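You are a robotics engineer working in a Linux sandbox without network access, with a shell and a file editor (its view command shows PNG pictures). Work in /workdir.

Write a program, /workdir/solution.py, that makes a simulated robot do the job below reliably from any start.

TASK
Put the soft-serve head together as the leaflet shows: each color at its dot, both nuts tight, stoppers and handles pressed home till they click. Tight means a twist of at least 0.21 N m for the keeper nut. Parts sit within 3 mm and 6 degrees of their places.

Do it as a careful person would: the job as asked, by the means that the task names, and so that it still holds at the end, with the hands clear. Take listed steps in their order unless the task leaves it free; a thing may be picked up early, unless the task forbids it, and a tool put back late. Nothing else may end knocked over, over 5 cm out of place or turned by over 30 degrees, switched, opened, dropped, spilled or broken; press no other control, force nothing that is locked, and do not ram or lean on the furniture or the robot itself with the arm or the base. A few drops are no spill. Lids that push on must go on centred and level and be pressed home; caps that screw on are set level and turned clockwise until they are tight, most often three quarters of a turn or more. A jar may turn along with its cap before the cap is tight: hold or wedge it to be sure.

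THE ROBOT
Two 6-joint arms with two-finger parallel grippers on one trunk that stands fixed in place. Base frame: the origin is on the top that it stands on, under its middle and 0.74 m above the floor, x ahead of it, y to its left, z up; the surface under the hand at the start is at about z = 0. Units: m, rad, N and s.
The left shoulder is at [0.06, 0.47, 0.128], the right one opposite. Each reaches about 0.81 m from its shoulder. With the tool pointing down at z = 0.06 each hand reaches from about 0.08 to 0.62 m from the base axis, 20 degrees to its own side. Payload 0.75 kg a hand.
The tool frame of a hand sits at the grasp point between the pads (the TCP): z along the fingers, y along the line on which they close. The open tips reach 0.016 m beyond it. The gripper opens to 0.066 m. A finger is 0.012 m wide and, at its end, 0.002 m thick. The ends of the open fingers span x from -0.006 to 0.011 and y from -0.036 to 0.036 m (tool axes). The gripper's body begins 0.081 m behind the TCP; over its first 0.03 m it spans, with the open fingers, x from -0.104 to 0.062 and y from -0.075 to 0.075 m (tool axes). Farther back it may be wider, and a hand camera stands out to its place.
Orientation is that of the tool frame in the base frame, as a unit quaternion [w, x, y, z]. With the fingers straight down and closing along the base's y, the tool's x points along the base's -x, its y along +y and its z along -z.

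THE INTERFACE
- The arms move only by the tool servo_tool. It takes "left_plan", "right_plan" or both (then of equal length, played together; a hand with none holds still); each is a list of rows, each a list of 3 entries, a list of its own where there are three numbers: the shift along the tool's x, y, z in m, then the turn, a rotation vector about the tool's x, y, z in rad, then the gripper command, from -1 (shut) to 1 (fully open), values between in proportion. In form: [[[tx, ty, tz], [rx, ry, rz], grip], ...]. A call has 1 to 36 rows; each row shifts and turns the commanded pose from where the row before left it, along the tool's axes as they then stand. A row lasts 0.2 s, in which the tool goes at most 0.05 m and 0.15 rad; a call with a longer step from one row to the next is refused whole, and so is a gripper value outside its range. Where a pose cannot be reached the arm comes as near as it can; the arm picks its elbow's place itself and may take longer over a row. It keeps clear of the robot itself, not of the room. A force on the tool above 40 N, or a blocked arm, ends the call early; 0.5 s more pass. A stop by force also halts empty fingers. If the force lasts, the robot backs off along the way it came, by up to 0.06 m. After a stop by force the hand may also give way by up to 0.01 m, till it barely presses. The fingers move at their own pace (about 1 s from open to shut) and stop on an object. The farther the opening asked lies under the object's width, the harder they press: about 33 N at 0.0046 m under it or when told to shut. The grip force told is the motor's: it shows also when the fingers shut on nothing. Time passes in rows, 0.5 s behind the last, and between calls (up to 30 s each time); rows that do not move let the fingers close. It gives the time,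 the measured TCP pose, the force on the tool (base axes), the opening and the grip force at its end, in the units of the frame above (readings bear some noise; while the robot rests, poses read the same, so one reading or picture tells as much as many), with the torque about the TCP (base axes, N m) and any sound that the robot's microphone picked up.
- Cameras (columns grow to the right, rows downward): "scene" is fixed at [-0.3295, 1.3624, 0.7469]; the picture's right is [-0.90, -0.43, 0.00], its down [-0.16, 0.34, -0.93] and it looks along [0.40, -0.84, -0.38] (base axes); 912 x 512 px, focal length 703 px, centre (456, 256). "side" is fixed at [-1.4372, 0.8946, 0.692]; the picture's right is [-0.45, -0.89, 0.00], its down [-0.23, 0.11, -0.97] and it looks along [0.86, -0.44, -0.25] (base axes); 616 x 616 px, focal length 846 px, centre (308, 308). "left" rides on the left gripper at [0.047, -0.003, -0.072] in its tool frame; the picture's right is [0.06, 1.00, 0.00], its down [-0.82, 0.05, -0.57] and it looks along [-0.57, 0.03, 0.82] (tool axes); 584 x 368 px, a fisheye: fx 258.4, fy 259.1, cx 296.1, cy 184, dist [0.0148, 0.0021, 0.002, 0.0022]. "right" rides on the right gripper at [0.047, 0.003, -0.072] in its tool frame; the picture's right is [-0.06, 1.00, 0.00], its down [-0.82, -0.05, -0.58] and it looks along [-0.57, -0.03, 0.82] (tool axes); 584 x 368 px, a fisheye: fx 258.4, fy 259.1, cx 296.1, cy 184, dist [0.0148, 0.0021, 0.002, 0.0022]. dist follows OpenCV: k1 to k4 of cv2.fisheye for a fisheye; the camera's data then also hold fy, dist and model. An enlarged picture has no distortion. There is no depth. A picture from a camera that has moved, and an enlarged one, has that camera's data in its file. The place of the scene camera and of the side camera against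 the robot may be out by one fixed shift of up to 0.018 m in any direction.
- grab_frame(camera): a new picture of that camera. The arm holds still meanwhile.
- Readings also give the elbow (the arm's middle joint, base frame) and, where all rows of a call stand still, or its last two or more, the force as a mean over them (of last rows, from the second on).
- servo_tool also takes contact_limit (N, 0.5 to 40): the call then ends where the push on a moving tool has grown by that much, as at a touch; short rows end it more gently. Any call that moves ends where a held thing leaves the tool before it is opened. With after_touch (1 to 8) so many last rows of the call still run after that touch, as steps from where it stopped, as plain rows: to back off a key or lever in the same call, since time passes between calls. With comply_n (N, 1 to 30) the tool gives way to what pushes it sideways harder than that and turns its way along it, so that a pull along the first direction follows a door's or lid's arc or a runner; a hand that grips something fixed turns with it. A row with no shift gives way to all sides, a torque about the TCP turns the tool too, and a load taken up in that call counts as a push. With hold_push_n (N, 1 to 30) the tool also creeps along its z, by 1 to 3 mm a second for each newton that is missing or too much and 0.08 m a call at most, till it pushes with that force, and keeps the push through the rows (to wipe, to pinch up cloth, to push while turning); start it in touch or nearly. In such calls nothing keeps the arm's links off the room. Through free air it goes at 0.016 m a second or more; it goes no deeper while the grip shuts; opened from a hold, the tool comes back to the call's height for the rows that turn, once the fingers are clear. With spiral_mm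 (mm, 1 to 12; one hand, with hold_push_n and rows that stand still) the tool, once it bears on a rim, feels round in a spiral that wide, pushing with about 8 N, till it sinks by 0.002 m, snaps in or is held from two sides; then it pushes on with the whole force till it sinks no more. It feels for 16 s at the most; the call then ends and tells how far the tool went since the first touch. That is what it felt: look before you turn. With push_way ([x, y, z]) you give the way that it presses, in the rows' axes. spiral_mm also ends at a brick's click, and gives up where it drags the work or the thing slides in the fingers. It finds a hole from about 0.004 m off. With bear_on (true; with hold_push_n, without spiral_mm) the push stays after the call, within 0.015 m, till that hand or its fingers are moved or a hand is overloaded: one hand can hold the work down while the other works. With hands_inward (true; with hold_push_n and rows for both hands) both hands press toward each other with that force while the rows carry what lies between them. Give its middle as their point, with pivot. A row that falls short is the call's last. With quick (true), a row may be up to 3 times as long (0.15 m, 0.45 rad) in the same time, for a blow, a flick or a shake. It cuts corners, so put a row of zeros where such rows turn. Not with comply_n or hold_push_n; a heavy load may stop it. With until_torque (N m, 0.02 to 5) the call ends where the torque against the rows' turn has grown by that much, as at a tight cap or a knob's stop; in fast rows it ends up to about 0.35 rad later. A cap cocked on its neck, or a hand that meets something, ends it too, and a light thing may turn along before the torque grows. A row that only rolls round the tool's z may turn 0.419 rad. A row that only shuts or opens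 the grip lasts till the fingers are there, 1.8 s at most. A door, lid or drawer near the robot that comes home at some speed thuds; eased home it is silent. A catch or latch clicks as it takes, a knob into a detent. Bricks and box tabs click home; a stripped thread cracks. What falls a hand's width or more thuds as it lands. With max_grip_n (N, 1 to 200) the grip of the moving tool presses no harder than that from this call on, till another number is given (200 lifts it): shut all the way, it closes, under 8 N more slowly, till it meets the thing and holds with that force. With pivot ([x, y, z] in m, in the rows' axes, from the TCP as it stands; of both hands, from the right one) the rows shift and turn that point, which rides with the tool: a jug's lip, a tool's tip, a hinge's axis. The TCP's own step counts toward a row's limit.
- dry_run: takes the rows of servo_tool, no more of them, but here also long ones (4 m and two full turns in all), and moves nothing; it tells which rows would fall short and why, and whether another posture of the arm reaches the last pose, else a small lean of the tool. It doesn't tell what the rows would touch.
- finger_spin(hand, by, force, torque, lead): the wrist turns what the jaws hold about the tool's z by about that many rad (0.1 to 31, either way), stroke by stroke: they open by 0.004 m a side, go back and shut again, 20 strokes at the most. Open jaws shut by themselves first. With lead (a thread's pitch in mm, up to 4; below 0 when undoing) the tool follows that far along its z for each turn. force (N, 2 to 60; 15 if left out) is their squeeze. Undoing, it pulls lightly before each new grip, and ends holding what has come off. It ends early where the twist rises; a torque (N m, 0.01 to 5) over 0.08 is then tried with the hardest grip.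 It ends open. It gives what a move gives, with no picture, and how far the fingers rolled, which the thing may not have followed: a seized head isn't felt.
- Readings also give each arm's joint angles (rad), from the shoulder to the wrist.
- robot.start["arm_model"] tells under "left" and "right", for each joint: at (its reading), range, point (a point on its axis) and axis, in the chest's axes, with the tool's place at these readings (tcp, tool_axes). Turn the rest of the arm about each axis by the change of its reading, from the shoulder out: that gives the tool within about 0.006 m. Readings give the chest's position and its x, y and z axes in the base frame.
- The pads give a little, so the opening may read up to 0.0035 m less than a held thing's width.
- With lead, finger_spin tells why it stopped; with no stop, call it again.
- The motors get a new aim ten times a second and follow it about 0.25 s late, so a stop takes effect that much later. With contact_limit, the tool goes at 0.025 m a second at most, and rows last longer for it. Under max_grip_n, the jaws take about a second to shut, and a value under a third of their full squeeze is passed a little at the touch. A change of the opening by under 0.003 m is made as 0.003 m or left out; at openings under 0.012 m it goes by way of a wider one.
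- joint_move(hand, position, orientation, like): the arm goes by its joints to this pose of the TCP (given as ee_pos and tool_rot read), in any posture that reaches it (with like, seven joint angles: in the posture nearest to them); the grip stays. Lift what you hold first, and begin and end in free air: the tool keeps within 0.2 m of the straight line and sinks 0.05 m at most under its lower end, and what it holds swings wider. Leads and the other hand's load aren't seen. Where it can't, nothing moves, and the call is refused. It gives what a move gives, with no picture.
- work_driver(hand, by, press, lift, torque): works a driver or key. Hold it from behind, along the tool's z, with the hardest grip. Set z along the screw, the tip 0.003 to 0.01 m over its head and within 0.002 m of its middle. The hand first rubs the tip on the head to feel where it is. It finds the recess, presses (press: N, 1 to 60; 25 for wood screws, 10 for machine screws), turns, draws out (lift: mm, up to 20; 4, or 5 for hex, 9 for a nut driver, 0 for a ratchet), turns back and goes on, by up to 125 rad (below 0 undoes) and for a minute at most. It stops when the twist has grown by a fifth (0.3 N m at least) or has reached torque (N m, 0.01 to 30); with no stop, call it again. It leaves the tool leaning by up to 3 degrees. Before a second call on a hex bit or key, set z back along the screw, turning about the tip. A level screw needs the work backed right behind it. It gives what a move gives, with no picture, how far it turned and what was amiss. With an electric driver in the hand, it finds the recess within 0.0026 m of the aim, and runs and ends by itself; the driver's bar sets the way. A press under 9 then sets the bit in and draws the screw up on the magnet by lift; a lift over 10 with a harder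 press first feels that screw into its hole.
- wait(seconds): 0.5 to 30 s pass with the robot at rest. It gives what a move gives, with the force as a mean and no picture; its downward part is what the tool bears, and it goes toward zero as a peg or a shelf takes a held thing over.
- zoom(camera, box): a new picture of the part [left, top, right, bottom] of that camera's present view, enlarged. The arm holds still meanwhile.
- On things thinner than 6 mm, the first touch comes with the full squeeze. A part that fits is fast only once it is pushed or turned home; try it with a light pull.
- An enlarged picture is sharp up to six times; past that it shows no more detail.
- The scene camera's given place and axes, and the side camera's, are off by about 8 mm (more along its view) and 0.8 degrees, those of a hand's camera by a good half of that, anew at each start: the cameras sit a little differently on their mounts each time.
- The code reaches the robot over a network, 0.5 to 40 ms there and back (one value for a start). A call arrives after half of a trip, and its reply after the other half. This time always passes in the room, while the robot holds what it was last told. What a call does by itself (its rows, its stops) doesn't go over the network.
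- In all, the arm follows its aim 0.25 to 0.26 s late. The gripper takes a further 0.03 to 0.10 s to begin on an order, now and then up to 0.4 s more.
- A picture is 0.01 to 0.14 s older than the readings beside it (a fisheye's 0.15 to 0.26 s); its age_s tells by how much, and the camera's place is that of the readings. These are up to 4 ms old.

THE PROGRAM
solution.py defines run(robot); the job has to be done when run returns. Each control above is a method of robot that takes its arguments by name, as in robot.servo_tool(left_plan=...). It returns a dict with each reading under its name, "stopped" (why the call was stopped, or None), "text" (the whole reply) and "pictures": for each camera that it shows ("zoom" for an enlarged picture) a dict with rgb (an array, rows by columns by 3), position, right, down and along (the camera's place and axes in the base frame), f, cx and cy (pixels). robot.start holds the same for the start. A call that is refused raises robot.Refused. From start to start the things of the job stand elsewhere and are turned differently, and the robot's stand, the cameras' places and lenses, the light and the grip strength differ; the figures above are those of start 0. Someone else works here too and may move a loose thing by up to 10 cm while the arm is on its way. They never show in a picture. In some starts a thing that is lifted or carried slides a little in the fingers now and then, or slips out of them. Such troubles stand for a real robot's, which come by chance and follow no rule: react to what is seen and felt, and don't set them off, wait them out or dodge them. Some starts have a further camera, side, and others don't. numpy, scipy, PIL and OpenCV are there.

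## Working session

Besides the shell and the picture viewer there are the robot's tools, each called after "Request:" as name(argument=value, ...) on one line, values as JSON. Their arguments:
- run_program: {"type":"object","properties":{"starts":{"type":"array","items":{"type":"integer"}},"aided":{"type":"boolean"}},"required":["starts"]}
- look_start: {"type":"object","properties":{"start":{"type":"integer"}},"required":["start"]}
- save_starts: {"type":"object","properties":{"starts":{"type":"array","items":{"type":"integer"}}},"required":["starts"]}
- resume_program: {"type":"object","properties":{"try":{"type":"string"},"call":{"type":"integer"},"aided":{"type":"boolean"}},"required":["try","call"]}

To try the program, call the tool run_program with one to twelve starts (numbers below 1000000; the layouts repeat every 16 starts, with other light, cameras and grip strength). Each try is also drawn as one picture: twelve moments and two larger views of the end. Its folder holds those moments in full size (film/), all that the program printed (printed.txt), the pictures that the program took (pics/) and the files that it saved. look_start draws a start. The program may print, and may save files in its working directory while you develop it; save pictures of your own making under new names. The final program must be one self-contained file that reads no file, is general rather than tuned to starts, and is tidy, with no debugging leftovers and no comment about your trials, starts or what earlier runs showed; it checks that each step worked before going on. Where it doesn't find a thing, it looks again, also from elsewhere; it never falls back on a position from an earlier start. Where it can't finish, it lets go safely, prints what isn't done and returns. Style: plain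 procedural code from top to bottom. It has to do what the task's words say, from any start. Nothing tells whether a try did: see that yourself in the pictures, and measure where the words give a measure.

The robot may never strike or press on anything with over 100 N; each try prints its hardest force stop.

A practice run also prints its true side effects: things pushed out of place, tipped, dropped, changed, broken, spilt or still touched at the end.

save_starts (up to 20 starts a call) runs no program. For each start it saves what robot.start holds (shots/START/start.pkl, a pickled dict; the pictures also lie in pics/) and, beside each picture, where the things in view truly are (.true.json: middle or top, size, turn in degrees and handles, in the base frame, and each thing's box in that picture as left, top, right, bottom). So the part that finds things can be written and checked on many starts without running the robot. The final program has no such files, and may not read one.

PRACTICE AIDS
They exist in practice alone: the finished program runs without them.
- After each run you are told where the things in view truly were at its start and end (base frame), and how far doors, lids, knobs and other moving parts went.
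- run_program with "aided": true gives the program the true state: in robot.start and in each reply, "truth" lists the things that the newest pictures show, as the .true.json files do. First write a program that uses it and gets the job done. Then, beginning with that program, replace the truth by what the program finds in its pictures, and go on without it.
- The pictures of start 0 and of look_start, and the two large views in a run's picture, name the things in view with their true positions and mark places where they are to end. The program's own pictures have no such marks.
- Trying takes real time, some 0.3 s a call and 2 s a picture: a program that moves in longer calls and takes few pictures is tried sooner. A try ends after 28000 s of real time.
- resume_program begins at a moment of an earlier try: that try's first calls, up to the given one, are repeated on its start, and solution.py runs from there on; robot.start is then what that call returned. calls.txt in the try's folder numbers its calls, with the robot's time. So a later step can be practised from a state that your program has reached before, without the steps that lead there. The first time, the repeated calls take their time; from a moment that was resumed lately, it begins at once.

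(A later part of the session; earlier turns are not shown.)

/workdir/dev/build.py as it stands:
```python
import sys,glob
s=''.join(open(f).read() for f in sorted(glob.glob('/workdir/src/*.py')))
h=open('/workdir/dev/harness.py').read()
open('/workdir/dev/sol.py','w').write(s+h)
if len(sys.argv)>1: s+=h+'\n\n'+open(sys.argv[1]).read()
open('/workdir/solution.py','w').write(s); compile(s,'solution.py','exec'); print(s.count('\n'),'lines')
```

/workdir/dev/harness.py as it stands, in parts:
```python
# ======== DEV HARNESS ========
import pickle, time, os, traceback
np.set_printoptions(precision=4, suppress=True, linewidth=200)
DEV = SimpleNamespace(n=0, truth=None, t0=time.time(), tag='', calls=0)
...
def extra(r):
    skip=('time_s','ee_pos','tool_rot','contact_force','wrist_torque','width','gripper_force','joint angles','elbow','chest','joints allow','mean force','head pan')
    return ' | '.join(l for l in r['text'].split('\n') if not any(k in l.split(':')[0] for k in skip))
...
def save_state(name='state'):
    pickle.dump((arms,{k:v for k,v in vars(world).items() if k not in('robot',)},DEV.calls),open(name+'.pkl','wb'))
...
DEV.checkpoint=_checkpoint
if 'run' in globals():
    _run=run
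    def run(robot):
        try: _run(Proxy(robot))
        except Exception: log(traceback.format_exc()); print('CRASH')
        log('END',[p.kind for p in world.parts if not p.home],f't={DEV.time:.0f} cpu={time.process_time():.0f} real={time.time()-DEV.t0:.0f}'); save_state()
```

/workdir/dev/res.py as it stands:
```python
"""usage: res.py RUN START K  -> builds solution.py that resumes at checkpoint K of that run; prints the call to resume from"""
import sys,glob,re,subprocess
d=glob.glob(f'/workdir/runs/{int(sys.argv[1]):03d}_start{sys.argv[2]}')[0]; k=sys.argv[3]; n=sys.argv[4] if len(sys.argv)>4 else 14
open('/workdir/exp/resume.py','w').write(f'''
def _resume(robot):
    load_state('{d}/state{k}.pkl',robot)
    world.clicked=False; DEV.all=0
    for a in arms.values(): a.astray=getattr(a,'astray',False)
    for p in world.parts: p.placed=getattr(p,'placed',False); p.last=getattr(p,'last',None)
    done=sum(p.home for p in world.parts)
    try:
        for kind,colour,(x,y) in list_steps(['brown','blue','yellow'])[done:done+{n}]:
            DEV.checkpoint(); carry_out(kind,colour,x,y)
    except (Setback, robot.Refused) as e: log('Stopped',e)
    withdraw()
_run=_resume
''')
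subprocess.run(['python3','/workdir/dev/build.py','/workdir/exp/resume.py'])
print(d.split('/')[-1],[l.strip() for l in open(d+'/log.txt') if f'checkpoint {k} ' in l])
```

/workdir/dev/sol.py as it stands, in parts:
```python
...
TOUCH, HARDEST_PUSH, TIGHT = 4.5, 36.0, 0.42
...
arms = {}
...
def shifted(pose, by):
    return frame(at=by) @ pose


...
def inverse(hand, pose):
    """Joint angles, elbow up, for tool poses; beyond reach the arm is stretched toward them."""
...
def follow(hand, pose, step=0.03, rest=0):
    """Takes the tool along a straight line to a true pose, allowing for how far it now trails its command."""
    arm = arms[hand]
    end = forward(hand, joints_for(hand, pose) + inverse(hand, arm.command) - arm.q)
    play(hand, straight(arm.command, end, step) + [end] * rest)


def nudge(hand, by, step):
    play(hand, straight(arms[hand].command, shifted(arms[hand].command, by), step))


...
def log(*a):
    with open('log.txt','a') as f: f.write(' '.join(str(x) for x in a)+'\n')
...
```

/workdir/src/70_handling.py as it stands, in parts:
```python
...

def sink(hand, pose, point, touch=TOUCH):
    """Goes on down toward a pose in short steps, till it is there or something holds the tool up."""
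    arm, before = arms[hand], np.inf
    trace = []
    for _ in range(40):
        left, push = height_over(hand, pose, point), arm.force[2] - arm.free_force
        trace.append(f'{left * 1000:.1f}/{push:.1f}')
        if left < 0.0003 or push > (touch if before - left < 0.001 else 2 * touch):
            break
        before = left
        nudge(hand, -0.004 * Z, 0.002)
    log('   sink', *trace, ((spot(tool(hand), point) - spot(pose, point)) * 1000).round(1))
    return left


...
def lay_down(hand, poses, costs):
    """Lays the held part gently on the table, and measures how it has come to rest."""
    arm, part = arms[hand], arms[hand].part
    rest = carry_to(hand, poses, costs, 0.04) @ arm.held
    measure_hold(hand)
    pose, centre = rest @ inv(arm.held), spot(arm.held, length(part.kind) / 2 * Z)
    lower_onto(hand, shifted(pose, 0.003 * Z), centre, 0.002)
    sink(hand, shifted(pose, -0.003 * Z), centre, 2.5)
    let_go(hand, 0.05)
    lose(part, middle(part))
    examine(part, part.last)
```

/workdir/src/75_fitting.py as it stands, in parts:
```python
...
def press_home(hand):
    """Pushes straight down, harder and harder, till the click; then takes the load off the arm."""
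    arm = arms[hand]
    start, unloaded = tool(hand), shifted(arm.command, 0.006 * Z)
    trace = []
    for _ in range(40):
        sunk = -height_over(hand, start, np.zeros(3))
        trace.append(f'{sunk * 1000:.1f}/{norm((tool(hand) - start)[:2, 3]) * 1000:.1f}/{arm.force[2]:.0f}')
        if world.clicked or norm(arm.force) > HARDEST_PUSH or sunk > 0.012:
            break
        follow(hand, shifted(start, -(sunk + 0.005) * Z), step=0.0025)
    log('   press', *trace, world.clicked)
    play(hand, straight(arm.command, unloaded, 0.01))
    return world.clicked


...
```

```bash
cd /workdir && cut -c1-330 runs/020_start2/log.txt
```

```text
-- checkpoint 0 after robot call 0
===== stopper red right ang 90 lean 0 cost 2.9 pick 0.4 end inf at [ 147. -132.    9.] rest [ 0.3  -0.5   0.01] call 69 t=0 cpu=2 real=2
   last look 0 0.86 [-0.1 -0.5 -0.4  2.8 -6.   2.7] T[-5.5 -0.3 -0.2] tilt 90/90
   lower 3 [-0.2 -0.2  0.7] [4. 3. 0.] [-0.7  1.   1.7] 1.7
   grip 0.0165 0.018
   hold 1 0.72 foot [-0.   0.1 -0.2] axis [ 0.  -0.1  0.5] 0.0165 T[-5.9  0.  -0.8] tilt 92/92
   carry 0.07 [-0.11 -0.01  2.34 -0.01  0.77 -0.09]
   hold 2 0.79 foot [ 0.1  0.  -0.2] axis [ 0.  -0.   0.2] 0.0165 T[-4.8  1.1  0. ] tilt 91/90
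   lower 3 [-0.7 -0.4  0.4] [-2. -1. -0.] [-0.1  0.2  1.8] 1.2
   sink 6.4/0.6 3.0/0.4 1.9/16.0 [ 0.1 -0.8  1.9]
examine stopper red 0.89 [ 0.3    -0.5012  0.0089  0.0043  1.5819  0.0068] False
===== stopper red right ang 45 lean 46 cost 2.0 pick 1.3 end 0.7 at [ 320. -501.    9.] rest None call 87 t=292 cpu=5 real=36
   last look 5 0.97 [ 0.3  0.1  0.   1.4  2.8 -1.4] T[-4.7  0.9  0.2] tilt 91/90
   lower 3 [-0.1 -0.6  1. ] [-0. -1.  3.] [0.  1.5 0.8] 1.2
   grip 0.0165 0.018
   hold 6 0.71 foot [-0.2  0.1  0.5] axis [-0.3 -0.2  0.3] 0.0165 T[-4.6  0.9 -0.4] tilt 93/91
   carry 0.73 [ 0.99  0.65  1.15  0.71  0.81 -1.09]
   hold 7 0.70 foot [-0.  0.  0.] axis [ 0.1 -0.1 -0.1] 0.0165 T[-7.1  1.2 -0.6] tilt 1/0
   lower 9 [ 0.5 -1.  -2.6] [-6.  1. -1.] [-3.5 -4.5  0.5] 0.5
   sink 19.4/0.0 19.5/2.6 19.8/10.4 [ 0.9  1.  19.8]
   blocked 8 T[-6.5  1.2 -0.2] tilt 0/1
   hold 9 0.68 foot [ 0.  -0.1 -0. ] axis [-0.   0.2  0. ] 0.0165 T[-7.4  1.1 -0.3] tilt 1/1
   lower 4 [-0.4  0.3 -0.2] [ 5. -1.  7.] [ 2.7  4.5 -0.3] -1.0
   sink 21.8/0.7 21.6/1.3 17.2/2.6 15.3/1.1 13.3/2.0 12.8/1.9 9.1/2.1 8.2/3.6 4.3/2.9 1.6/4.1 1.3/10.2 [-0.5  0.9  1.3]
   [call 73 t=351.7] stops so far: 1, the hardest at 43 N | stopped in row 3 (right hand): the force on the tool passed its limit at 43 N (the readings are from after the stop); the commanded pose is now the measured one
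!! stopper red stopped in row 3 (right hand): the force on the tool passed its limit at 43 N (the readings are from after the stop); the commanded pose is now the measured one call 132
   [call 74 t=352.6] stops so far: 1, the hardest at 43 N
   [call 75 t=354.6] stops so far: 1, the hardest at 43 N
===== stopper red left ang 0 lean 2 cost 0.2 pick 0.2 end 0.0 at [321. 114. 101.] rest None call 134 t=355 cpu=7 real=113
   [call 76 t=356.4] stops so far: 1, the hardest at 43 N
   [call 77 t=360.5] stops so far: 1, the hardest at 43 N
   [call 78 t=365.6] stops so far: 1, the hardest at 43 N
   last look 10 0.94 [  1.   -2.4   0.3 -27.5  19.9   0.1] T[-6.   0.1  0.5] tilt 0/0
   [call 80 t=367.1] stops so far: 1, the hardest at 43 N
   [call 81 t=368.8] stops so far: 1, the hardest at 43 N
   [call 82 t=369.9] stops so far: 1, the hardest at 43 N
   [call 83 t=370.8] stops so far: 1, the hardest at 43 N
   [call 84 t=371.5] stops so far: 1, the hardest at 43 N
   lower 4 [-0.1 -0.3  0.5] [ 1.  2. -1.] [0.3 0.3 1.2] 1.2
   [call 85 t=372.5] stops so far: 1, the hardest at 43 N
   grip 0.0163 0.018
   [call 86 t=373.6] stops so far: 1, the hardest at 43 N
   [call 87 t=374.7] stops so far: 1, the hardest at 43 N
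   [call 88 t=375.8] stops so far: 1, the hardest at 43 N
   [call 89 t=376.9] stops so far: 1, the hardest at 43 N
   [call 90 t=378.1] stops so far: 1, the hardest at 43 N
   [call 91 t=379.2] heard: snap | stops so far: 1, the hardest at 43 N
   press -0.0/0.0/4 0.1/0.1/10 0.2/0.0/16 0.4/0.1/17 0.5/0.0/22 0.5/0.7/26 1.5/0.2/32 True
   [call 92 t=380.6] stops so far: 1, the hardest at 43 N
   [call 93 t=381.5] stops so far: 1, the hardest at 43 N
   [call 94 t=383.4] stops so far: 1, the hardest at 43 N
   check 11 0.95 [ 0.4 -0.5  0.2] [-0.4 -0.1] T[-6.5  0.3 -0. ] tilt 0/0
-- checkpoint 1 after robot call 95
===== stopper red right ang 45 lean 45 cost 2.3 pick 1.5 end 0.7 at [ 80. -92.   9.] rest None call 152 t=383 cpu=9 real=144
   [call 96 t=390.0] stops so far: 1, the hardest at 43 N
   [call 97 t=396.9] stops so far: 1, the hardest at 43 N
   last look 12 0.94 [-0.3  0.6 -0.3  2.2  3.6  4.7] T[-5.7 -0.2 -0.3] tilt 91/90
   [call 99 t=398.5] stops so far: 1, the hardest at 43 N
   [call 100 t=400.1] stops so far: 1, the hardest at 43 N
   [call 101 t=401.2] stops so far: 1, the hardest at 43 N
   [call 102 t=401.9] stops so far: 1, the hardest at 43 N
   lower 3 [ 0.5 -0.8 -0.4] [-4.  4. -5.] [ 0.3 -2.3  2.8] 1.0
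   [call 103 t=402.8] stops so far: 1, the hardest at 43 N
   grip 0.0165 0.018
   [call 104 t=404.8] stops so far: 1, the hardest at 43 N
   hold 13 0.73 foot [ 0.1 -0.1 -0.1] axis [-0.3  0.2  0.3] 0.0165 T[-5.4 -0.7 -0.7] tilt 91/90
   carry 0.63 [ 0.78  0.77  0.95  0.76  1.64 -1.84]
   [call 106 t=410.5] stops so far: 1, the hardest at 43 N
   hold 14 0.67 foot [ 0.   0.  -0.1] axis [ 0.1 -0.1 -0.1] 0.0165 T[-6.1  0.4  0.1] tilt 2/2
   [call 108 t=411.5] stops so far: 1, the hardest at 43 N
   [call 109 t=412.3] stops so far: 1, the hardest at 43 N
   [call 110 t=413.2] stops so far: 1, the hardest at 43 N
   [call 111 t=413.9] stops so far: 1, the hardest at 43 N
   [call 112 t=414.6] stops so far: 1, the hardest at 43 N
   lower 4 [-0.4 -0.   0.6] [-1. -1. -4.] [4.9 5.3 0.4] -1.1
   [call 113 t=415.8] stops so far: 1, the hardest at 43 N
   [call 114 t=416.9] stops so far: 1, the hardest at 43 N
   [call 115 t=418.0] stops so far: 1, the hardest at 43 N
   [call 116 t=419.1] stops so far: 1, the hardest at 43 N
   [call 117 t=420.2] stops so far: 1, the hardest at 43 N
   [call 118 t=421.4] stops so far: 1, the hardest at 43 N
   [call 119 t=422.5] stops so far: 1, the hardest at 43 N
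   [call 120 t=423.6] stops so far: 1, the hardest at 43 N
   [call 121 t=424.7] stops so far: 1, the hardest at 43 N
   sink 22.6/1.5 21.2/1.8 17.1/1.4 14.7/1.7 12.5/1.0 7.7/1.9 5.1/2.9 2.7/1.3 1.3/6.3 1.2/6.7 [-0.2  0.4  1.2]
   [call 122 t=425.8] stops so far: 1, the hardest at 43 N
   [call 123 t=427.0] heard: snap | stops so far: 1, the hardest at 43 N
   press -0.0/0.0/6 0.2/0.1/10 1.2/0.5/11 True
   [call 124 t=427.9] stops so far: 1, the hardest at 43 N
   [call 125 t=429.6] stops so far: 1, the hardest at 43 N
   [call 126 t=431.6] stops so far: 1, the hardest at 43 N
   check 15 0.91 [-0.1 -0.3  0.4] [0.  0.7] T[-6.4  0.3 -0. ] tilt 0/0
-- checkpoint 2 after robot call 127
===== valve yellow left ang 15 lean 15 cost 0.1 pick 0.0 end 0.0 at [365. 277.  72.] rest None call 180 t=432 cpu=10 real=193
   [call 128 t=437.4] stops so far: 1, the hardest at 43 N
   [call 129 t=439.9] stops so far: 1, the hardest at 43 N
   last look 16 0.89 [ 0.1 -0.8  0.7 -5.7  0.5 -0. ] T[-5.8 -0.8  0.8] tilt 0/0
   [call 131 t=441.4] stops so far: 1, the hardest at 43 N
   [call 132 t=442.7] stops so far: 1, the hardest at 43 N
   [call 133 t=443.8] stops so far: 1, the hardest at 43 N
   [call 134 t=444.8] stops so far: 1, the hardest at 43 N
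   lower 3 [-0.5  0.3 -0.9] [4. 5. 1.] [-0.6  0.6 -0.8] 1.8
   [call 135 t=445.7] stops so far: 1, the hardest at 43 N
   grip 0.0108 0.012
   [call 136 t=447.6] stops so far: 1, the hardest at 43 N
   hold 17 0.94 foot [-1.4  0.8  0.4] axis [ 0.7 -0.4 -0.2] 0.0108 T[-4.9 -0.2  0.5] tilt 1/1
   carry 0.03 [-1.13  0.41  1.25 -0.02  1.24  0.07]
   [call 138 t=451.0] stops so far: 1, the hardest at 43 N
   hold 18 0.74 foot [ 0.2 -0.1 -0.3] axis [-0.1  0.1  0. ] 0.0108 T[-7.1  0.1 -0. ] tilt 2/2
   [call 140 t=452.0] stops so far: 1, the hardest at 43 N
   [call 141 t=452.9] stops so far: 1, the hardest at 43 N
   [call 142 t=454.1] stops so far: 1, the hardest at 43 N
   [call 143 t=455.2] stops so far: 1, the hardest at 43 N
   [call 144 t=456.3] stops so far: 1, the hardest at 43 N
   [call 145 t=457.4] stops so far: 1, the hardest at 43 N
   [call 146 t=458.4] stops so far: 1, the hardest at 43 N
   [call 147 t=459.3] stops so far: 1, the hardest at 43 N
   [call 148 t=460.0] stops so far: 1, the hardest at 43 N
   [call 149 t=460.9] stops so far: 1, the hardest at 43 N
   [call 150 t=461.6] stops so far: 1, the hardest at 43 N
   lower 9 [ 0.1 -1.  -1.8] [-1.  0. -0.] [ 1.1 -1.4  0.5] -2.3
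   [call 151 t=462.8] stops so far: 1, the hardest at 43 N
   [call 152 t=463.9] stops so far: 1, the hardest at 43 N
   [call 153 t=465.0] stops so far: 1, the hardest at 43 N
   [call 154 t=466.1] stops so far: 1, the hardest at 43 N
   [call 155 t=467.2] stops so far: 1, the hardest at 43 N
   [call 156 t=468.4] stops so far: 1, the hardest at 43 N
   [call 157 t=469.5] stops so far: 1, the hardest at 43 N
   [call 158 t=470.6] stops so far: 1, the hardest at 43 N
   [call 159 t=471.7] stops so far: 1, the hardest at 43 N
   [call 160 t=472.8] stops so far: 1, the hardest at 43 N
   [call 161 t=473.9] stops so far: 1, the hardest at 43 N
   [call 162 t=475.1] stops so far: 1, the hardest at 43 N
   [call 163 t=476.2] stops so far: 1, the hardest at 43 N
   [call 164 t=477.3] stops so far: 1, the hardest at 43 N
   sink 60.2/2.8 55.3/3.5 49.4/3.2 43.5/3.2 39.6/3.1 34.9/3.6 30.1/3.4 25.2/3.3 20.7/3.2 17.6/3.4 13.5/3.3 9.0/3.3 5.6/2.5 1.7/2.1 -0.0/7.8 [ 0.1  0.3 -0. ]
   [call 165 t=478.2] stops so far: 1, the hardest at 43 N
   [call 166 t=480.5] stops so far: 1, the hardest at 43 N
   check 19 0.57 [-0.5 -0.7  1.3] [-0.4  0.7] T[-6.4  0.2 -0. ] tilt 0/0
   [call 168 t=484.0] stops so far: 1, the hardest at 43 N
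END ['bar', 'valve', 'valve', 'handle', 'handle', 'handle', 'nut', 'nut', 'spring', 'spring', 'spring'] t=484 cpu=11 real=240
```

```bash
cd /workdir && python3 - <<'E'
def sub(path, old, new, count=1):
    s=open(path).read(); assert old in s, (path, old); open(path,'w').write(s.replace(old,new,count))
sub('dev/harness.py',"'mean force','head pan')","'mean force','head pan','stops so far')")
sub('dev/harness.py',"if 'run' in globals():","""DEV.rec=[]
_play=play
def play(hand,poses,**o):
    try: return _play(hand,poses,**o)
    finally:
        a=arms[hand]; DEV.rec.append((hand,inverse(hand,a.command),a.q,a.force,a.torque,sys._getframe(2).f_code.co_name,a.astray,DEV.all,a.width))
if 'run' in globals():""")
sub('dev/harness.py',"import pickle, time,","import sys, pickle, time,")
sub('dev/harness.py',"save_state()\n","save_state(); pickle.dump(DEV.rec,open('rec.pkl','wb'))\n")
sub('src/75_fitting.py',"follow(hand, shifted(start, -(sunk + 0.005) * Z), step=0.0025)","follow(hand, shifted(start, -(sunk + (0.003 if norm(arm.force) < 27 else 0.0015)) * Z), step=0.002)")
sub('src/75_fitting.py',"/{arm.force[2]:.0f}')","/{arm.force[2]:.0f},{norm(arm.force[:2]):.0f}')")
sub('src/70_handling.py',"def sink(hand, pose, point, touch=TOUCH):","def sink(hand, pose, point, touch=TOUCH, step=0.004):")
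sub('src/70_handling.py',"nudge(hand, -0.004 * Z, 0.002)","nudge(hand, -min(step, left + 0.001) * Z, 0.002)")
sub('src/70_handling.py',"centre, 2.5)","centre, 2.5, 0.0015)")
E
grep -n "rec.pkl" dev/harness.py | cut -c1-80; python3 dev/build.py exp/full.py
```

```text
75:        log('END',[p.kind for p in world.parts if not p.home],f't={DEV.time:.
1785 lines
```

Request:
run_program(starts=[0,1,3,4,5,7,8,9,10,12], aided=true)

```text
start 0: the program ran to its end; ended at 701 s after 504 calls; force stops 0; side effects: ss bar is still touched; picture: runs/021_start0/film.png
truly, at the start (base frame, m): chocolate draw valve middle [0.435, 0.255, 0.072], turned -87.0 degrees; return spring middle [0.074, 0.112, 0.015], turned 5.0 degrees; twist draw valve middle [0.43, 0.367, 0.072], turned -87.0 degrees; return spring middle [0.466, 0.158, 0.015], turned -120.0 degrees; vanilla draw valve middle [0.433, 0.311, 0.072], turned -87.0 degrees; return spring middle [0.24, 0.253, 0.015], turned -50.0 degrees; keeper bar middle [0.23, 0.008, 0.018], turned -63.0 degrees; chocolate draw handle middle [0.447, -0.299, 0.012], turned -32.0 degrees; twist draw handle middle [0.331, -0.457, 0.012], turned -95.0 degrees; vanilla draw handle middle [0.292, -0.173, 0.02], turned 0.0 degrees; prime stopper middle [0.212, -0.12, 0.009], turned -102.0 degrees; keeper nut middle [0.278, -0.269, 0.018], turned 151.0 degrees; prime stopper middle [0.271, -0.222, 0.017], turned 59.0 degrees; keeper nut middle [0.413, -0.392, 0.01], turned 25.0 degrees; bar rest middle [0.23, 0.008, 0.007], turned -63.0 degrees; handle board middle [0.284, -0.246, 0.015], turned -84.0 degrees
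truly, at the end (base frame, m): chocolate draw valve middle [0.33, 0.048, 0.114], turned -118.0 degrees; return spring middle [0.33, 0.049, 0.127], turned 87.0 degrees; twist draw valve middle [0.33, 0.0, 0.114], turned -127.0 degrees; return spring middle [0.329, -0.048, 0.127], turned -80.0 degrees; vanilla draw valve middle [0.33, -0.048, 0.114], turned 102.0 degrees; return spring middle [0.329, 0.001, 0.127], turned -167.0 degrees; keeper bar middle [0.231, 0.007, 0.151], turned -63.0 degrees; chocolate draw handle middle [0.447, -0.299, 0.012], turned -32.0 degrees; twist draw handle middle [0.331, -0.457, 0.012], turned -95.0 degrees; vanilla draw handle middle [0.293, -0.171, 0.02], turned 4.0 degrees; prime stopper middle [0.378, 0.062, 0.1], turned 84.0 degrees; keeper nut middle [0.275, -0.273, 0.018], turned 148.0 degrees; prime stopper middle [0.378, -0.062, 0.1], turned -55.0 degrees; keeper nut middle [0.413, -0.392, 0.01], turned 25.0 degrees; bar rest middle [0.231, 0.008, 0.007], turned -63.0 degrees; handle board middle [0.284, -0.246, 0.015], turned -84.0 degrees
CRASH

start 1: the program ran to its end; ended at 431 s after 318 calls; force stops 0; side effects: ss valve2 is still touched; picture: runs/021_start1/film.png
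truly, at the start (base frame, m): chocolate draw valve middle [0.406, 0.276, 0.072], turned -113.0 degrees; return spring middle [0.179, 0.292, 0.015], turned 133.0 degrees; twist draw valve middle [0.45, 0.379, 0.072], turned -113.0 degrees; return spring middle [0.112, 0.265, 0.015], turned -80.0 degrees; vanilla draw valve middle [0.428, 0.327, 0.072], turned -113.0 degrees; return spring middle [0.448, 0.066, 0.015], turned 76.0 degrees; keeper bar middle [0.19, 0.145, 0.018], turned -87.0 degrees; chocolate draw handle middle [0.443, -0.242, 0.02], turned -55.0 degrees; twist draw handle middle [0.521, -0.28, 0.012], turned 39.0 degrees; vanilla draw handle middle [0.389, -0.054, 0.012], turned -79.0 degrees; prime stopper middle [0.234, -0.022, 0.009], turned -91.0 degrees; keeper nut middle [0.342, -0.225, 0.018], turned -102.0 degrees; prime stopper middle [0.244, -0.189, 0.009], turned -153.0 degrees; keeper nut middle [0.216, -0.26, 0.01], turned 144.0 degrees; bar rest middle [0.19, 0.145, 0.007], turned -87.0 degrees; valve board middle [0.39, 0.344, 0.014], turned -113.0 degrees
truly, at the end (base frame, m): chocolate draw valve middle [0.406, 0.276, 0.072], turned -113.0 degrees; return spring middle [0.179, 0.292, 0.015], turned 133.0 degrees; twist draw valve middle [0.45, 0.379, 0.072], turned -113.0 degrees; return spring middle [0.112, 0.265, 0.015], turned -80.0 degrees; vanilla draw valve middle [0.329, 0.05, 0.262], turned -163.0 degrees; return spring middle [0.448, 0.066, 0.015], turned 76.0 degrees; keeper bar middle [0.19, 0.145, 0.018], turned -87.0 degrees; chocolate draw handle middle [0.443, -0.242, 0.02], turned -55.0 degrees; twist draw handle middle [0.521, -0.28, 0.012], turned 39.0 degrees; vanilla draw handle middle [0.389, -0.054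, 0.012], turned -79.0 degrees; prime stopper middle [0.378, 0.162, 0.1], turned 24.0 degrees; keeper nut middle [0.342, -0.225, 0.018], turned -102.0 degrees; prime stopper middle [0.378, 0.038, 0.1], turned -60.0 degrees; keeper nut middle [0.216, -0.26, 0.01], turned 144.0 degrees; bar rest middle [0.19, 0.145, 0.007], turned -87.0 degrees; soft-serve head leaflet middle [0.646, 0.033, 0.133], turned -87.0 degrees
Stopped: the valve could not be fitted
Not done: metal bar, brown valve, blue valve, yellow valve, brown handle, blue handle, yellow handle, black nut, black nut, coil spring, coil spring, coil spring

start 3: the program ran to its end; ended at 1470 s after 1030 calls; force stops 0; side effects: none; picture: runs/021_start3/film.png
truly, at the start (base frame, m): chocolate draw valve middle [0.4, 0.223, 0.072], turned -92.0 degrees; return spring middle [0.289, 0.412, 0.015], turned -28.0 degrees; twist draw valve middle [0.404, 0.335, 0.072], turned -92.0 degrees; return spring middle [0.249, 0.07, 0.015], turned -135.0 degrees; vanilla draw valve middle [0.402, 0.279, 0.072], turned -92.0 degrees; return spring middle [0.282, -0.072, 0.017], turned 104.0 degrees; keeper bar middle [0.184, 0.04, 0.018], turned -89.0 degrees; chocolate draw handle middle [0.376, -0.31, 0.02], turned -175.0 degrees; twist draw handle middle [0.427, -0.402, 0.019], turned 27.0 degrees; vanilla draw handle middle [0.362, -0.176, 0.012], turned -115.0 degrees; prime stopper middle [0.22, -0.137, 0.009], turned 34.0 degrees; keeper nut middle [0.128, -0.212, 0.01], turned -167.0 degrees; prime stopper middle [0.21, -0.203, 0.009], turned 48.0 degrees; keeper nut middle [0.258, -0.302, 0.01], turned -3.0 degrees; bar rest middle [0.184, 0.04, 0.007], turned -89.0 degrees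; valve board middle [0.36, 0.281, 0.014], turned -92.0 degrees
truly, at the end (base frame, m): chocolate draw valve middle [0.33, 0.048, 0.114], turned 129.0 degrees; return spring middle [0.33, 0.049, 0.127], turned -83.0 degrees; twist draw valve middle [0.33, 0.0, 0.114], turned -133.0 degrees; return spring middle [0.33, 0.0, 0.127], turned 112.0 degrees; vanilla draw valve middle [0.33, -0.048, 0.114], turned 16.0 degrees; return spring middle [0.331, -0.048, 0.127], turned -164.0 degrees; keeper bar middle [0.33, 0.0, 0.146], turned -90.0 degrees; chocolate draw handle middle [0.376, -0.31, 0.02], turned -175.0 degrees; twist draw handle middle [0.427, -0.402, 0.019], turned 27.0 degrees; vanilla draw handle middle [0.362, -0.176, 0.012], turned -115.0 degrees; prime stopper middle [0.378, 0.062, 0.1], turned -82.0 degrees; keeper nut middle [0.469, 0.498, 0.014], turned -54.0 degrees; prime stopper middle [0.378, -0.062, 0.1], turned -27.0 degrees; keeper nut middle [0.258, -0.302, 0.01], turned -3.0 degrees; valve board middle [0.36, 0.281, 0.014], turned -92.0 degrees; handle board middle [0.388, -0.299, 0.015], turned -99.0 degrees
Stopped: the nut could not be fitted
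Not done: brown handle, blue handle, yellow handle, black nut, black nut

start 4: the program ran to its end; ended at 1308 s after 854 calls; force stops 0; side effects: none; picture: runs/021_start4/film.png
truly, at the start (base frame, m): chocolate draw valve middle [0.301, 0.205, 0.072], turned -89.0 degrees; return spring middle [0.305, 0.427, 0.015], turned 142.0 degrees; twist draw valve middle [0.3, 0.317, 0.072], turned -89.0 degrees; return spring middle [0.421, 0.175, 0.015], turned -95.0 degrees; vanilla draw valve middle [0.3, 0.261, 0.072], turned -89.0 degrees; return spring middle [0.462, -0.037, 0.015], turned -4.0 degrees; keeper bar middle [0.211, 0.041, 0.018], turned -94.0 degrees; chocolate draw handle middle [0.468, -0.123, 0.012], turned 79.0 degrees; twist draw handle middle [0.294, -0.31, 0.02], turned -26.0 degrees; vanilla draw handle middle [0.274, -0.229, 0.02], turned -81.0 degrees; prime stopper middle [0.24, -0.113, 0.009], turned 56.0 degrees; keeper nut middle [0.227, -0.331, 0.018], turned -91.0 degrees; prime stopper middle [0.191, -0.238, 0.017], turned -58.0 degrees; keeper nut middle [0.226, -0.383, 0.018], turned -91.0 degrees; valve board middle [0.258, 0.26, 0.014], turned -89.0 degrees; bar rest middle [0.211, 0.041, 0.007], turned -94.0 degrees
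truly, at the end (base frame, m): chocolate draw valve middle [0.33, 0.047, 0.114], turned -99.0 degrees; return spring middle [0.33, 0.047, 0.127], turned 94.0 degrees; twist draw valve middle [0.33, -0.001, 0.114], turned -118.0 degrees; return spring middle [0.329, -0.001, 0.127], turned 64.0 degrees; vanilla draw valve middle [0.33, -0.048, 0.114], turned 46.0 degrees; return spring middle [0.33, -0.048, 0.127], turned -75.0 degrees; keeper bar middle [0.33, 0.0, 0.146], turned -90.0 degrees; chocolate draw handle middle [0.33, 0.047, 0.198], turned 85.0 degrees; twist draw handle middle [0.33, -0.001, 0.198], turned 176.0 degrees; vanilla draw handle middle [0.33, -0.048, 0.198], turned -134.0 degrees; prime stopper middle [0.378, 0.062, 0.1], turned -95.0 degrees; keeper nut middle [0.33, 0.098, 0.16], turned -5.0 degrees; prime stopper middle [0.378, -0.062, 0.1], turned -65.0 degrees; keeper nut middle [0.33, -0.098, 0.16], turned -121.0 degrees; handle board middle [0.267, -0.313, 0.015], turned -91.0 degrees; valve board middle [0.258, 0.26, 0.014], turned -89.0 degrees
The head is assembled.

start 5: the program ran to its end; ended at 1325 s after 913 calls; force stops 0; side effects: none; picture: runs/021_start5/film.png
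truly, at the start (base frame, m): chocolate draw valve middle [0.403, 0.314, 0.072], turned -77.0 degrees; return spring middle [0.331, 0.557, 0.015], turned -12.0 degrees; twist draw valve middle [0.378, 0.424, 0.072], turned -77.0 degrees; return spring middle [0.11, 0.296, 0.015], turned -37.0 degrees; vanilla draw valve middle [0.391, 0.369, 0.072], turned -77.0 degrees; return spring middle [0.272, 0.138, 0.015], turned -124.0 degrees; keeper bar middle [0.182, 0.069, 0.018], turned -93.0 degrees; chocolate draw handle middle [0.398, -0.231, 0.02], turned -100.0 degrees; twist draw handle middle [0.387, -0.327, 0.016], turned -159.0 degrees; vanilla draw handle middle [0.402, -0.138, 0.02], turned -80.0 degrees; prime stopper middle [0.367, -0.059, 0.009], turned 90.0 degrees; keeper nut middle [0.35, -0.274, 0.018], turned 142.0 degrees; prime stopper middle [0.304, -0.227, 0.017], turned -166.0 degrees; keeper nut middle [0.087, -0.264, 0.01], turned -20.0 degrees; valve board middle [0.35, 0.36, 0.014], turned -77.0 degrees; bar rest middle [0.182, 0.069, 0.007], turned -93.0 degrees
truly, at the end (base frame, m): chocolate draw valve middle [0.33, 0.148, 0.114], turned -129.0 degrees; return spring middle [0.33, 0.148, 0.127], turned 109.0 degrees; twist draw valve middle [0.33, 0.1, 0.114], turned 124.0 degrees; return spring middle [0.33, 0.1, 0.127], turned -56.0 degrees; vanilla draw valve middle [0.33, 0.053, 0.114], turned -123.0 degrees; return spring middle [0.329, 0.053, 0.127], turned -66.0 degrees; keeper bar middle [0.33, 0.101, 0.146], turned -90.0 degrees; chocolate draw handle middle [0.397, -0.232, 0.02], turned -101.0 degrees; twist draw handle middle [0.385, -0.328, 0.016], turned -156.0 degrees; vanilla draw handle middle [0.401, -0.139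, 0.02], turned -80.0 degrees; prime stopper middle [0.378, 0.162, 0.1], turned -83.0 degrees; keeper nut middle [0.33, 0.198, 0.16], turned -33.0 degrees; prime stopper middle [0.378, 0.038, 0.1], turned -87.0 degrees; keeper nut middle [0.118, -0.203, 0.014], turned 90.0 degrees; valve board middle [0.35, 0.36, 0.014], turned -77.0 degrees
Stopped: the nut could not be fitted
Not done: brown handle, blue handle, yellow handle, black nut

start 7: the program ran to its end; ended at 1256 s after 831 calls; force stops 0; side effects: none; picture: runs/021_start7/film.png
truly, at the start (base frame, m): chocolate draw valve middle [0.309, 0.229, 0.072], turned -89.0 degrees; return spring middle [0.391, 0.188, 0.015], turned 26.0 degrees; twist draw valve middle [0.307, 0.341, 0.072], turned -89.0 degrees; return spring middle [0.188, 0.256, 0.023], turned 32.0 degrees; vanilla draw valve middle [0.308, 0.285, 0.072], turned -89.0 degrees; return spring middle [0.211, 0.122, 0.015], turned 140.0 degrees; keeper bar middle [0.185, -0.022, 0.018], turned -98.0 degrees; chocolate draw handle middle [0.472, -0.211, 0.012], turned -7.0 degrees; twist draw handle middle [0.327, -0.415, 0.016], turned 175.0 degrees; vanilla draw handle middle [0.4, -0.216, 0.019], turned -79.0 degrees; prime stopper middle [0.29, -0.152, 0.009], turned 30.0 degrees; keeper nut middle [0.3, -0.358, 0.018], turned 101.0 degrees; prime stopper middle [0.308, -0.266, 0.017], turned -134.0 degrees; keeper nut middle [0.244, -0.388, 0.018], turned 117.0 degrees; bar rest middle [0.185, -0.022, 0.007], turned -98.0 degrees; valve board middle [0.266, 0.284, 0.014], turned -89.0 degrees
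truly, at the end (base frame, m): chocolate draw valve middle [0.33, 0.048, 0.114], turned -112.0 degrees; return spring middle [0.331, 0.001, 0.127], turned 109.0 degrees; twist draw valve middle [0.33, 0.0, 0.114], turned -116.0 degrees; return spring middle [0.33, 0.047, 0.127], turned -110.0 degrees; vanilla draw valve middle [0.33, -0.048, 0.114], turned 8.0 degrees; return spring middle [0.33, -0.048, 0.127], turned 110.0 degrees; keeper bar middle [0.33, 0.001, 0.146], turned -90.0 degrees; chocolate draw handle middle [0.33, 0.048, 0.198], turned -175.0 degrees; twist draw handle middle [0.33, 0.0, 0.198], turned -134.0 degrees; vanilla draw handle middle [0.33, -0.048, 0.198], turned -173.0 degrees; prime stopper middle [0.378, 0.062, 0.1], turned -68.0 degrees; keeper nut middle [0.33, 0.098, 0.16], turned 172.0 degrees; prime stopper middle [0.378, -0.062, 0.1], turned -24.0 degrees; keeper nut middle [0.33, -0.098, 0.16], turned -166.0 degrees; handle board middle [0.313, -0.299, 0.015], turned -90.0 degrees; valve board middle [0.266, 0.284, 0.014], turned -89.0 degrees
The head is assembled.

start 8: the program ran to its end; ended at 905 s after 641 calls; force stops 0; side effects: none; picture: runs/021_start8/film.png
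truly, at the start (base frame, m): chocolate draw valve middle [0.295, 0.193, 0.072], turned -120.0 degrees; return spring middle [0.342, 0.11, 0.015], turned -25.0 degrees; twist draw valve middle [0.351, 0.29, 0.072], turned -120.0 degrees; return spring middle [0.214, 0.031, 0.011], turned -97.0 degrees; vanilla draw valve middle [0.323, 0.241, 0.072], turned -120.0 degrees; return spring middle [0.067, -0.102, 0.015], turned 166.0 degrees; keeper bar middle [0.17, -0.07, 0.018], turned -86.0 degrees; chocolate draw handle middle [0.35, -0.37, 0.02], turned -4.0 degrees; twist draw handle middle [0.382, -0.432, 0.02], turned 126.0 degrees; vanilla draw handle middle [0.299, -0.197, 0.014], turned -40.0 degrees; prime stopper middle [0.09, -0.165, 0.009], turned -80.0 degrees; keeper nut middle [0.13, -0.277, 0.014], turned 91.0 degrees; prime stopper middle [0.177, -0.237, 0.009], turned 144.0 degrees; keeper nut middle [0.03, -0.257, 0.01], turned 96.0 degrees; handle board middle [0.334, -0.347, 0.015], turned -79.0 degrees; bar rest middle [0.17, -0.07, 0.007], turned -86.0 degrees
truly, at the end (base frame, m): chocolate draw valve middle [0.28, -0.003, 0.114], turned -136.0 degrees; return spring middle [0.279, -0.051, 0.127], turned 31.0 degrees; twist draw valve middle [0.279, -0.05, 0.114], turned 71.0 degrees; return spring middle [0.28, -0.1, 0.127], turned -92.0 degrees; vanilla draw valve middle [0.28, -0.099, 0.114], turned -11.0 degrees; return spring middle [0.279, -0.003, 0.127], turned -22.0 degrees; keeper bar middle [0.28, -0.051, 0.146], turned 90.0 degrees; chocolate draw handle middle [0.35, -0.37, 0.02], turned -4.0 degrees; twist draw handle middle [0.382, -0.432, 0.02], turned 126.0 degrees; vanilla draw handle middle [0.299, -0.197, 0.014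], turned -40.0 degrees; prime stopper middle [0.328, -0.112, 0.1], turned -45.0 degrees; keeper nut middle [0.143, -0.126, 0.014], turned -78.0 degrees; prime stopper middle [0.328, 0.012, 0.1], turned -37.0 degrees; keeper nut middle [0.03, -0.257, 0.01], turned 96.0 degrees; handle board middle [0.334, -0.347, 0.015], turned -79.0 degrees; valve board middle [0.286, 0.262, 0.014], turned -120.0 degrees
Stopped: the nut could not be fitted
Not done: brown handle, blue handle, yellow handle, black nut, black nut

start 9: the program ran to its end; ended at 465 s after 342 calls; force stops 0; side effects: ss valve2 is still touched; picture: runs/021_start9/film.png
truly, at the start (base frame, m): chocolate draw valve middle [0.35, 0.127, 0.072], turned -105.0 degrees; return spring middle [0.422, 0.345, 0.015], turned -59.0 degrees; twist draw valve middle [0.378, 0.236, 0.072], turned -105.0 degrees; return spring middle [0.286, 0.14, 0.023], turned 148.0 degrees; vanilla draw valve middle [0.364, 0.182, 0.072], turned -105.0 degrees; return spring middle [0.497, 0.264, 0.015], turned -153.0 degrees; keeper bar middle [0.194, -0.095, 0.018], turned -99.0 degrees; chocolate draw handle middle [0.339, -0.352, 0.02], turned 83.0 degrees; twist draw handle middle [0.43, -0.395, 0.02], turned 163.0 degrees; vanilla draw handle middle [0.446, -0.301, 0.019], turned -103.0 degrees; prime stopper middle [0.277, -0.184, 0.009], turned 100.0 degrees; keeper nut middle [0.274, -0.326, 0.018], turned 12.0 degrees; prime stopper middle [0.233, -0.269, 0.009], turned -14.0 degrees; keeper nut middle [0.124, -0.31, 0.01], turned 25.0 degrees; valve board middle [0.323, 0.192, 0.014], turned -105.0 degrees; bar rest middle [0.194, -0.095, 0.007], turned -99.0 degrees
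truly, at the end (base frame, m): chocolate draw valve middle [0.35, 0.127, 0.072], turned -105.0 degrees; return spring middle [0.422, 0.345, 0.015], turned -59.0 degrees; twist draw valve middle [0.378, 0.236, 0.072], turned -105.0 degrees; return spring middle [0.286, 0.14, 0.023], turned 148.0 degrees; vanilla draw valve middle [0.331, -0.096, 0.261], turned -20.0 degrees; return spring middle [0.497, 0.264, 0.015], turned -153.0 degrees; keeper bar middle [0.194, -0.095, 0.018], turned -99.0 degrees; chocolate draw handle middle [0.339, -0.352, 0.02], turned 83.0 degrees; twist draw handle middle [0.43, -0.395, 0.02], turned 163.0 degrees; vanilla draw handle middle [0.446, -0.301, 0.019], turned -103.0 degrees; prime stopper middle [0.378, 0.012, 0.1], turned -53.0 degrees; keeper nut middle [0.274, -0.326, 0.018], turned 12.0 degrees; prime stopper middle [0.378, -0.112, 0.1], turned -160.0 degrees; keeper nut middle [0.124, -0.31, 0.01], turned 25.0 degrees; bar rest middle [0.194, -0.095, 0.007], turned -99.0 degrees; soft-serve head leaflet middle [0.592, -0.001, 0.133], turned -92.0 degrees
Stopped: the valve could not be fitted
Not done: metal bar, brown valve, blue valve, yellow valve, brown handle, blue handle, yellow handle, black nut, black nut, coil spring, coil spring, coil spring

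start 10: the program ran to its end; ended at 1412 s after 910 calls; force stops 0; side effects: none; picture: runs/021_start10/film.png
truly, at the start (base frame, m): chocolate draw valve middle [0.271, 0.187, 0.072], turned -96.0 degrees; return spring middle [0.233, 0.22, 0.023], turned -11.0 degrees; twist draw valve middle [0.283, 0.299, 0.072], turned -96.0 degrees; return spring middle [0.211, -0.061, 0.011], turned 80.0 degrees; vanilla draw valve middle [0.277, 0.243, 0.072], turned -96.0 degrees; return spring middle [0.39, 0.137, 0.015], turned 153.0 degrees; keeper bar middle [0.138, -0.047, 0.018], turned -96.0 degrees; chocolate draw handle middle [0.383, -0.33, 0.015], turned 151.0 degrees; twist draw handle middle [0.319, -0.425, 0.02], turned 23.0 degrees; vanilla draw handle middle [0.281, -0.25, 0.018], turned 170.0 degrees; prime stopper middle [0.167, -0.287, 0.009], turned -102.0 degrees; keeper nut middle [0.266, -0.371, 0.018], turned -106.0 degrees; prime stopper middle [0.232, -0.318, 0.017], turned 17.0 degrees; keeper nut middle [0.281, -0.496, 0.013], turned -64.0 degrees; handle board middle [0.282, -0.368, 0.015], turned -61.0 degrees; valve board middle [0.235, 0.247, 0.014], turned -96.0 degrees
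truly, at the end (base frame, m): chocolate draw valve middle [0.28, -0.002, 0.114], turned -116.0 degrees; return spring middle [0.28, -0.003, 0.127], turned 115.0 degrees; twist draw valve middle [0.279, -0.05, 0.114], turned 3.0 degrees; return spring middle [0.28, -0.098, 0.127], turned 5.0 degrees; vanilla draw valve middle [0.28, -0.098, 0.114], turned 16.0 degrees; return spring middle [0.28, -0.05, 0.127], turned -109.0 degrees; keeper bar middle [0.28, -0.05, 0.146], turned -90.0 degrees; chocolate draw handle middle [0.28, -0.002, 0.198], turned -126.0 degrees; twist draw handle middle [0.279, -0.05, 0.198], turned -124.0 degrees; vanilla draw handle middle [0.231, -0.077, 0.012], turned -1.0 degrees; prime stopper middle [0.328, 0.012, 0.1], turned 125.0 degrees; keeper nut middle [0.28, 0.048, 0.16], turned -80.0 degrees; prime stopper middle [0.328, -0.112, 0.1], turned -43.0 degrees; keeper nut middle [0.28, -0.148, 0.16], turned -127.0 degrees; handle board middle [0.282, -0.368, 0.015], turned -61.0 degrees; valve board middle [0.235, 0.247, 0.014], turned -96.0 degrees
Stopped: the handle could not be fitted
Not done: yellow handle

start 12: the program ran to its end; ended at 726 s after 504 calls; force stops 0; side effects: none; picture: runs/021_start12/film.png
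truly, at the start (base frame, m): chocolate draw valve middle [0.457, 0.112, 0.072], turned -88.0 degrees; return spring middle [0.362, 0.278, 0.011], turned -179.0 degrees; twist draw valve middle [0.453, 0.224, 0.072], turned -88.0 degrees; return spring middle [0.155, 0.039, 0.015], turned -78.0 degrees; vanilla draw valve middle [0.455, 0.168, 0.072], turned -88.0 degrees; return spring middle [0.241, 0.113, 0.015], turned -2.0 degrees; keeper bar middle [0.246, -0.038, 0.018], turned -98.0 degrees; chocolate draw handle middle [0.435, -0.388, 0.017], turned -51.0 degrees; twist draw handle middle [0.502, -0.51, 0.012], turned -71.0 degrees; vanilla draw handle middle [0.446, -0.263, 0.012], turned 62.0 degrees; prime stopper middle [0.247, -0.282, 0.012], turned 82.0 degrees; keeper nut middle [0.355, -0.375, 0.018], turned -16.0 degrees; prime stopper middle [0.279, -0.328, 0.017], turned 169.0 degrees; keeper nut middle [0.265, -0.449, 0.018], turned -107.0 degrees; handle board middle [0.343, -0.361, 0.015], turned -89.0 degrees; bar rest middle [0.246, -0.038, 0.007], turned -98.0 degrees
truly, at the end (base frame, m): 
Stopped: the bar could not be fitted
Not done: metal bar, brown handle, blue handle, yellow handle, black nut, black nut
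```

```bash
cd /workdir && cat > dev/sum.py <<'E'
import sys,glob,re
for d in sorted(glob.glob(f'/workdir/runs/{int(sys.argv[1]):03d}_*'),key=lambda d:int(d.split('start')[1])):
    if len(sys.argv)>2 and int(d.split('start')[1]) not in eval(sys.argv[2]): continue
    L=open(d+'/log.txt').read().split('\n'); print('#####',d.split('/')[-1],'picks',sum(l.startswith('=====') for l in L),L[-2][-60:]); last=None; n=0
    for i,l in enumerate(L):
        if l.startswith('!!') or 'blocked' in l or ('[call' in l and 'snap' not in l and 'torque grew' not in l) or 'Error' in l or (l.strip().startswith('press') and 'False' in l):
            key=re.sub(r'[\d.]+','',l)[:50]
            if key==last: n+=1; continue
            if n: print('      x',n+1); n=0
            last=key; print(f'{i+1:4d}',l.strip()[:170])
    if n: print('      x',n+1)
E
python3 dev/sum.py 21
```

```text
##### 021_start0 picks 11 le', 'handle', 'handle', 'nut', 'nut'] t=701 cpu=55 real=746
  59 !! stopper red the part was not gripped call 131
 147 !! bar metal no free way for the arm call 398
 170 KeyError: 'bar'
##### 021_start1 picks 4 , 'nut', 'spring', 'spring', 'spring'] t=431 cpu=41 real=470
  77 blocked 75 T[ 1.1  4.2 13.1] tilt 1/1
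  81 blocked 77 T[ 1.1  3.1 13. ] tilt 1/2
  85 blocked 79 T[ 1.6  1.8 10.5] tilt 1/3
  89 blocked 81 T[0.3 4.8 9.8] tilt 0/1
  93 blocked 83 T[1.5 1.5 8. ] tilt 1/3
  97 blocked 85 T[1.  4.  7.2] tilt 1/2
 101 blocked 87 T[1.5 2.1 5. ] tilt 1/3
      x 2
 106 !! valve yellow the part does not go in call 200
 108 !! valve yellow the part cannot be put there as it is held call 202
      x 11
##### 021_start3 picks 20 , 'handle', 'handle', 'nut', 'nut'] t=1470 cpu=139 real=1688
  99 blocked 83 T[-7.9  3.1 -0.4] tilt 1/2
      x 2
 107 blocked 87 T[-8.   3.9 -0.4] tilt 1/2
 111 blocked 89 T[-7.3  4.2 -0.4] tilt 0/2
      x 3
 192 !! nut black the part cannot be found call 495
      x 2
 208 !! nut black the part is no longer where it was call 544
      x 2
 222 !! nut black the part was not gripped call 577
 234 blocked 219 T[-8.9  2.8  0.5] tilt 1/107
 238 blocked 221 T[-8.8  2.   0.2] tilt 0/105
 242 blocked 223 T[-7.3  5.4 -1.3] tilt 0/88
      x 6
 263 !! nut black the part does not go in call 641
 295 !! nut black the part cannot be put there as it is held call 708
##### 021_start4 picks 18 END [] t=1308 cpu=71 real=1580
  51 blocked 67 T[1.1 0.4 0.1] tilt 1/2
  68 blocked 73 T[ 0.2  0.2 -0.3] tilt 0/1
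 204 !! handle brown no free way for the arm call 578
##### 021_start5 picks 23 handle', 'handle', 'handle', 'nut'] t=1325 cpu=112 real=1604
  67 blocked 70 T[ 1.6  2.8 -0.2] tilt 1/3
 235 [call 779 t=1152.7] stopped in row 31 (right hand): the held thing left the tool; the commanded pose is now the measured one
 236 !! nut black stopped in row 31 (right hand): the held thing left the tool; the commanded pose is now the measured one call 641
 241 !! nut black the part is no longer where it was call 651
##### 021_start7 picks 16 END [] t=1256 cpu=65 real=1558
  41 blocked 62 T[-6.1 -3.3 -0.6] tilt 0/3
  45 blocked 64 T[-6.7 -2.5 -0. ] tilt 1/3
  49 blocked 66 T[-6.7 -2.8 -0.1] tilt 1/1
 209 [call 706 t=1101.3] stopped in row 6 (right hand): the held thing left the tool; the commanded pose is now the measured one
 210 !! handle brown stopped in row 6 (right hand): the held thing left the tool; the commanded pose is now the measured one call 590
##### 021_start8 picks 11 e', 'handle', 'handle', 'nut', 'nut'] t=905 cpu=61 real=1025
 101 blocked 87 T[-0.8  4.1 -1.7] tilt 0/3
      x 5
 121 blocked 97 T[-0.5  4.  -1.3] tilt 0/2
 125 blocked 99 T[-0.9  3.2 -1. ] tilt 0/1
 162 blocked 113 T[-2.5  3.1  2. ] tilt 0/1
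 177 blocked 119 T[-0.4  2.6 -0.3] tilt 1/1
 190 [call 594 t=839.6] right hand out of reach, approached as far as the arm can: row 5 (row 5: joint 6 at its end (1 is at the shoulder); short by 0.003 m and 0.052 rad)
      x 4
 196 !! nut black no place to look from call 492
      x 12
##### 021_start9 picks 3 , 'nut', 'spring', 'spring', 'spring'] t=466 cpu=40 real=500
  67 blocked 70 T[-0.6  2.8 -0.2] tilt 1/2
  71 blocked 72 T[-2.6  7.2  5.5] tilt 0/3
      x 3
  83 blocked 78 T[-1.8  5.8  3. ] tilt 0/3
  87 blocked 80 T[-0.8  2.6  0.5] tilt 1/1
  91 blocked 82 T[ 0.1  1.5 -0.1] tilt 1/2
  95 blocked 84 T[-1.4  2.5  0.3] tilt 2/3
  96 !! valve yellow the part does not go in call 229
  98 !! valve yellow the part cannot be put there as it is held call 231
      x 11
##### 021_start10 picks 19 END ['handle'] t=1412 cpu=98 real=1703
  36 !! stopper red the part was not gripped call 72
 105 blocked 90 T[-4.4 -0.3  0.2] tilt 1/2
 109 blocked 92 T[-6.   2.7  2. ] tilt 0/3
 172 !! nut black the part is no longer where it was call 448
 214 blocked 133 T[-6.7 -0.9 -2.4] tilt 1/0
 268 !! handle yellow no grasp can be found call 735
      x 11
##### 021_start12 picks 10 le', 'handle', 'handle', 'nut', 'nut'] t=726 cpu=54 real=750
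  99 blocked 83 T[-2.9 -0.2 -0.6] tilt 1/1
 118 !! spring coil the part is no longer where it was call 286
 143 !! bar metal no grasp can be found call 377
      x 12
```

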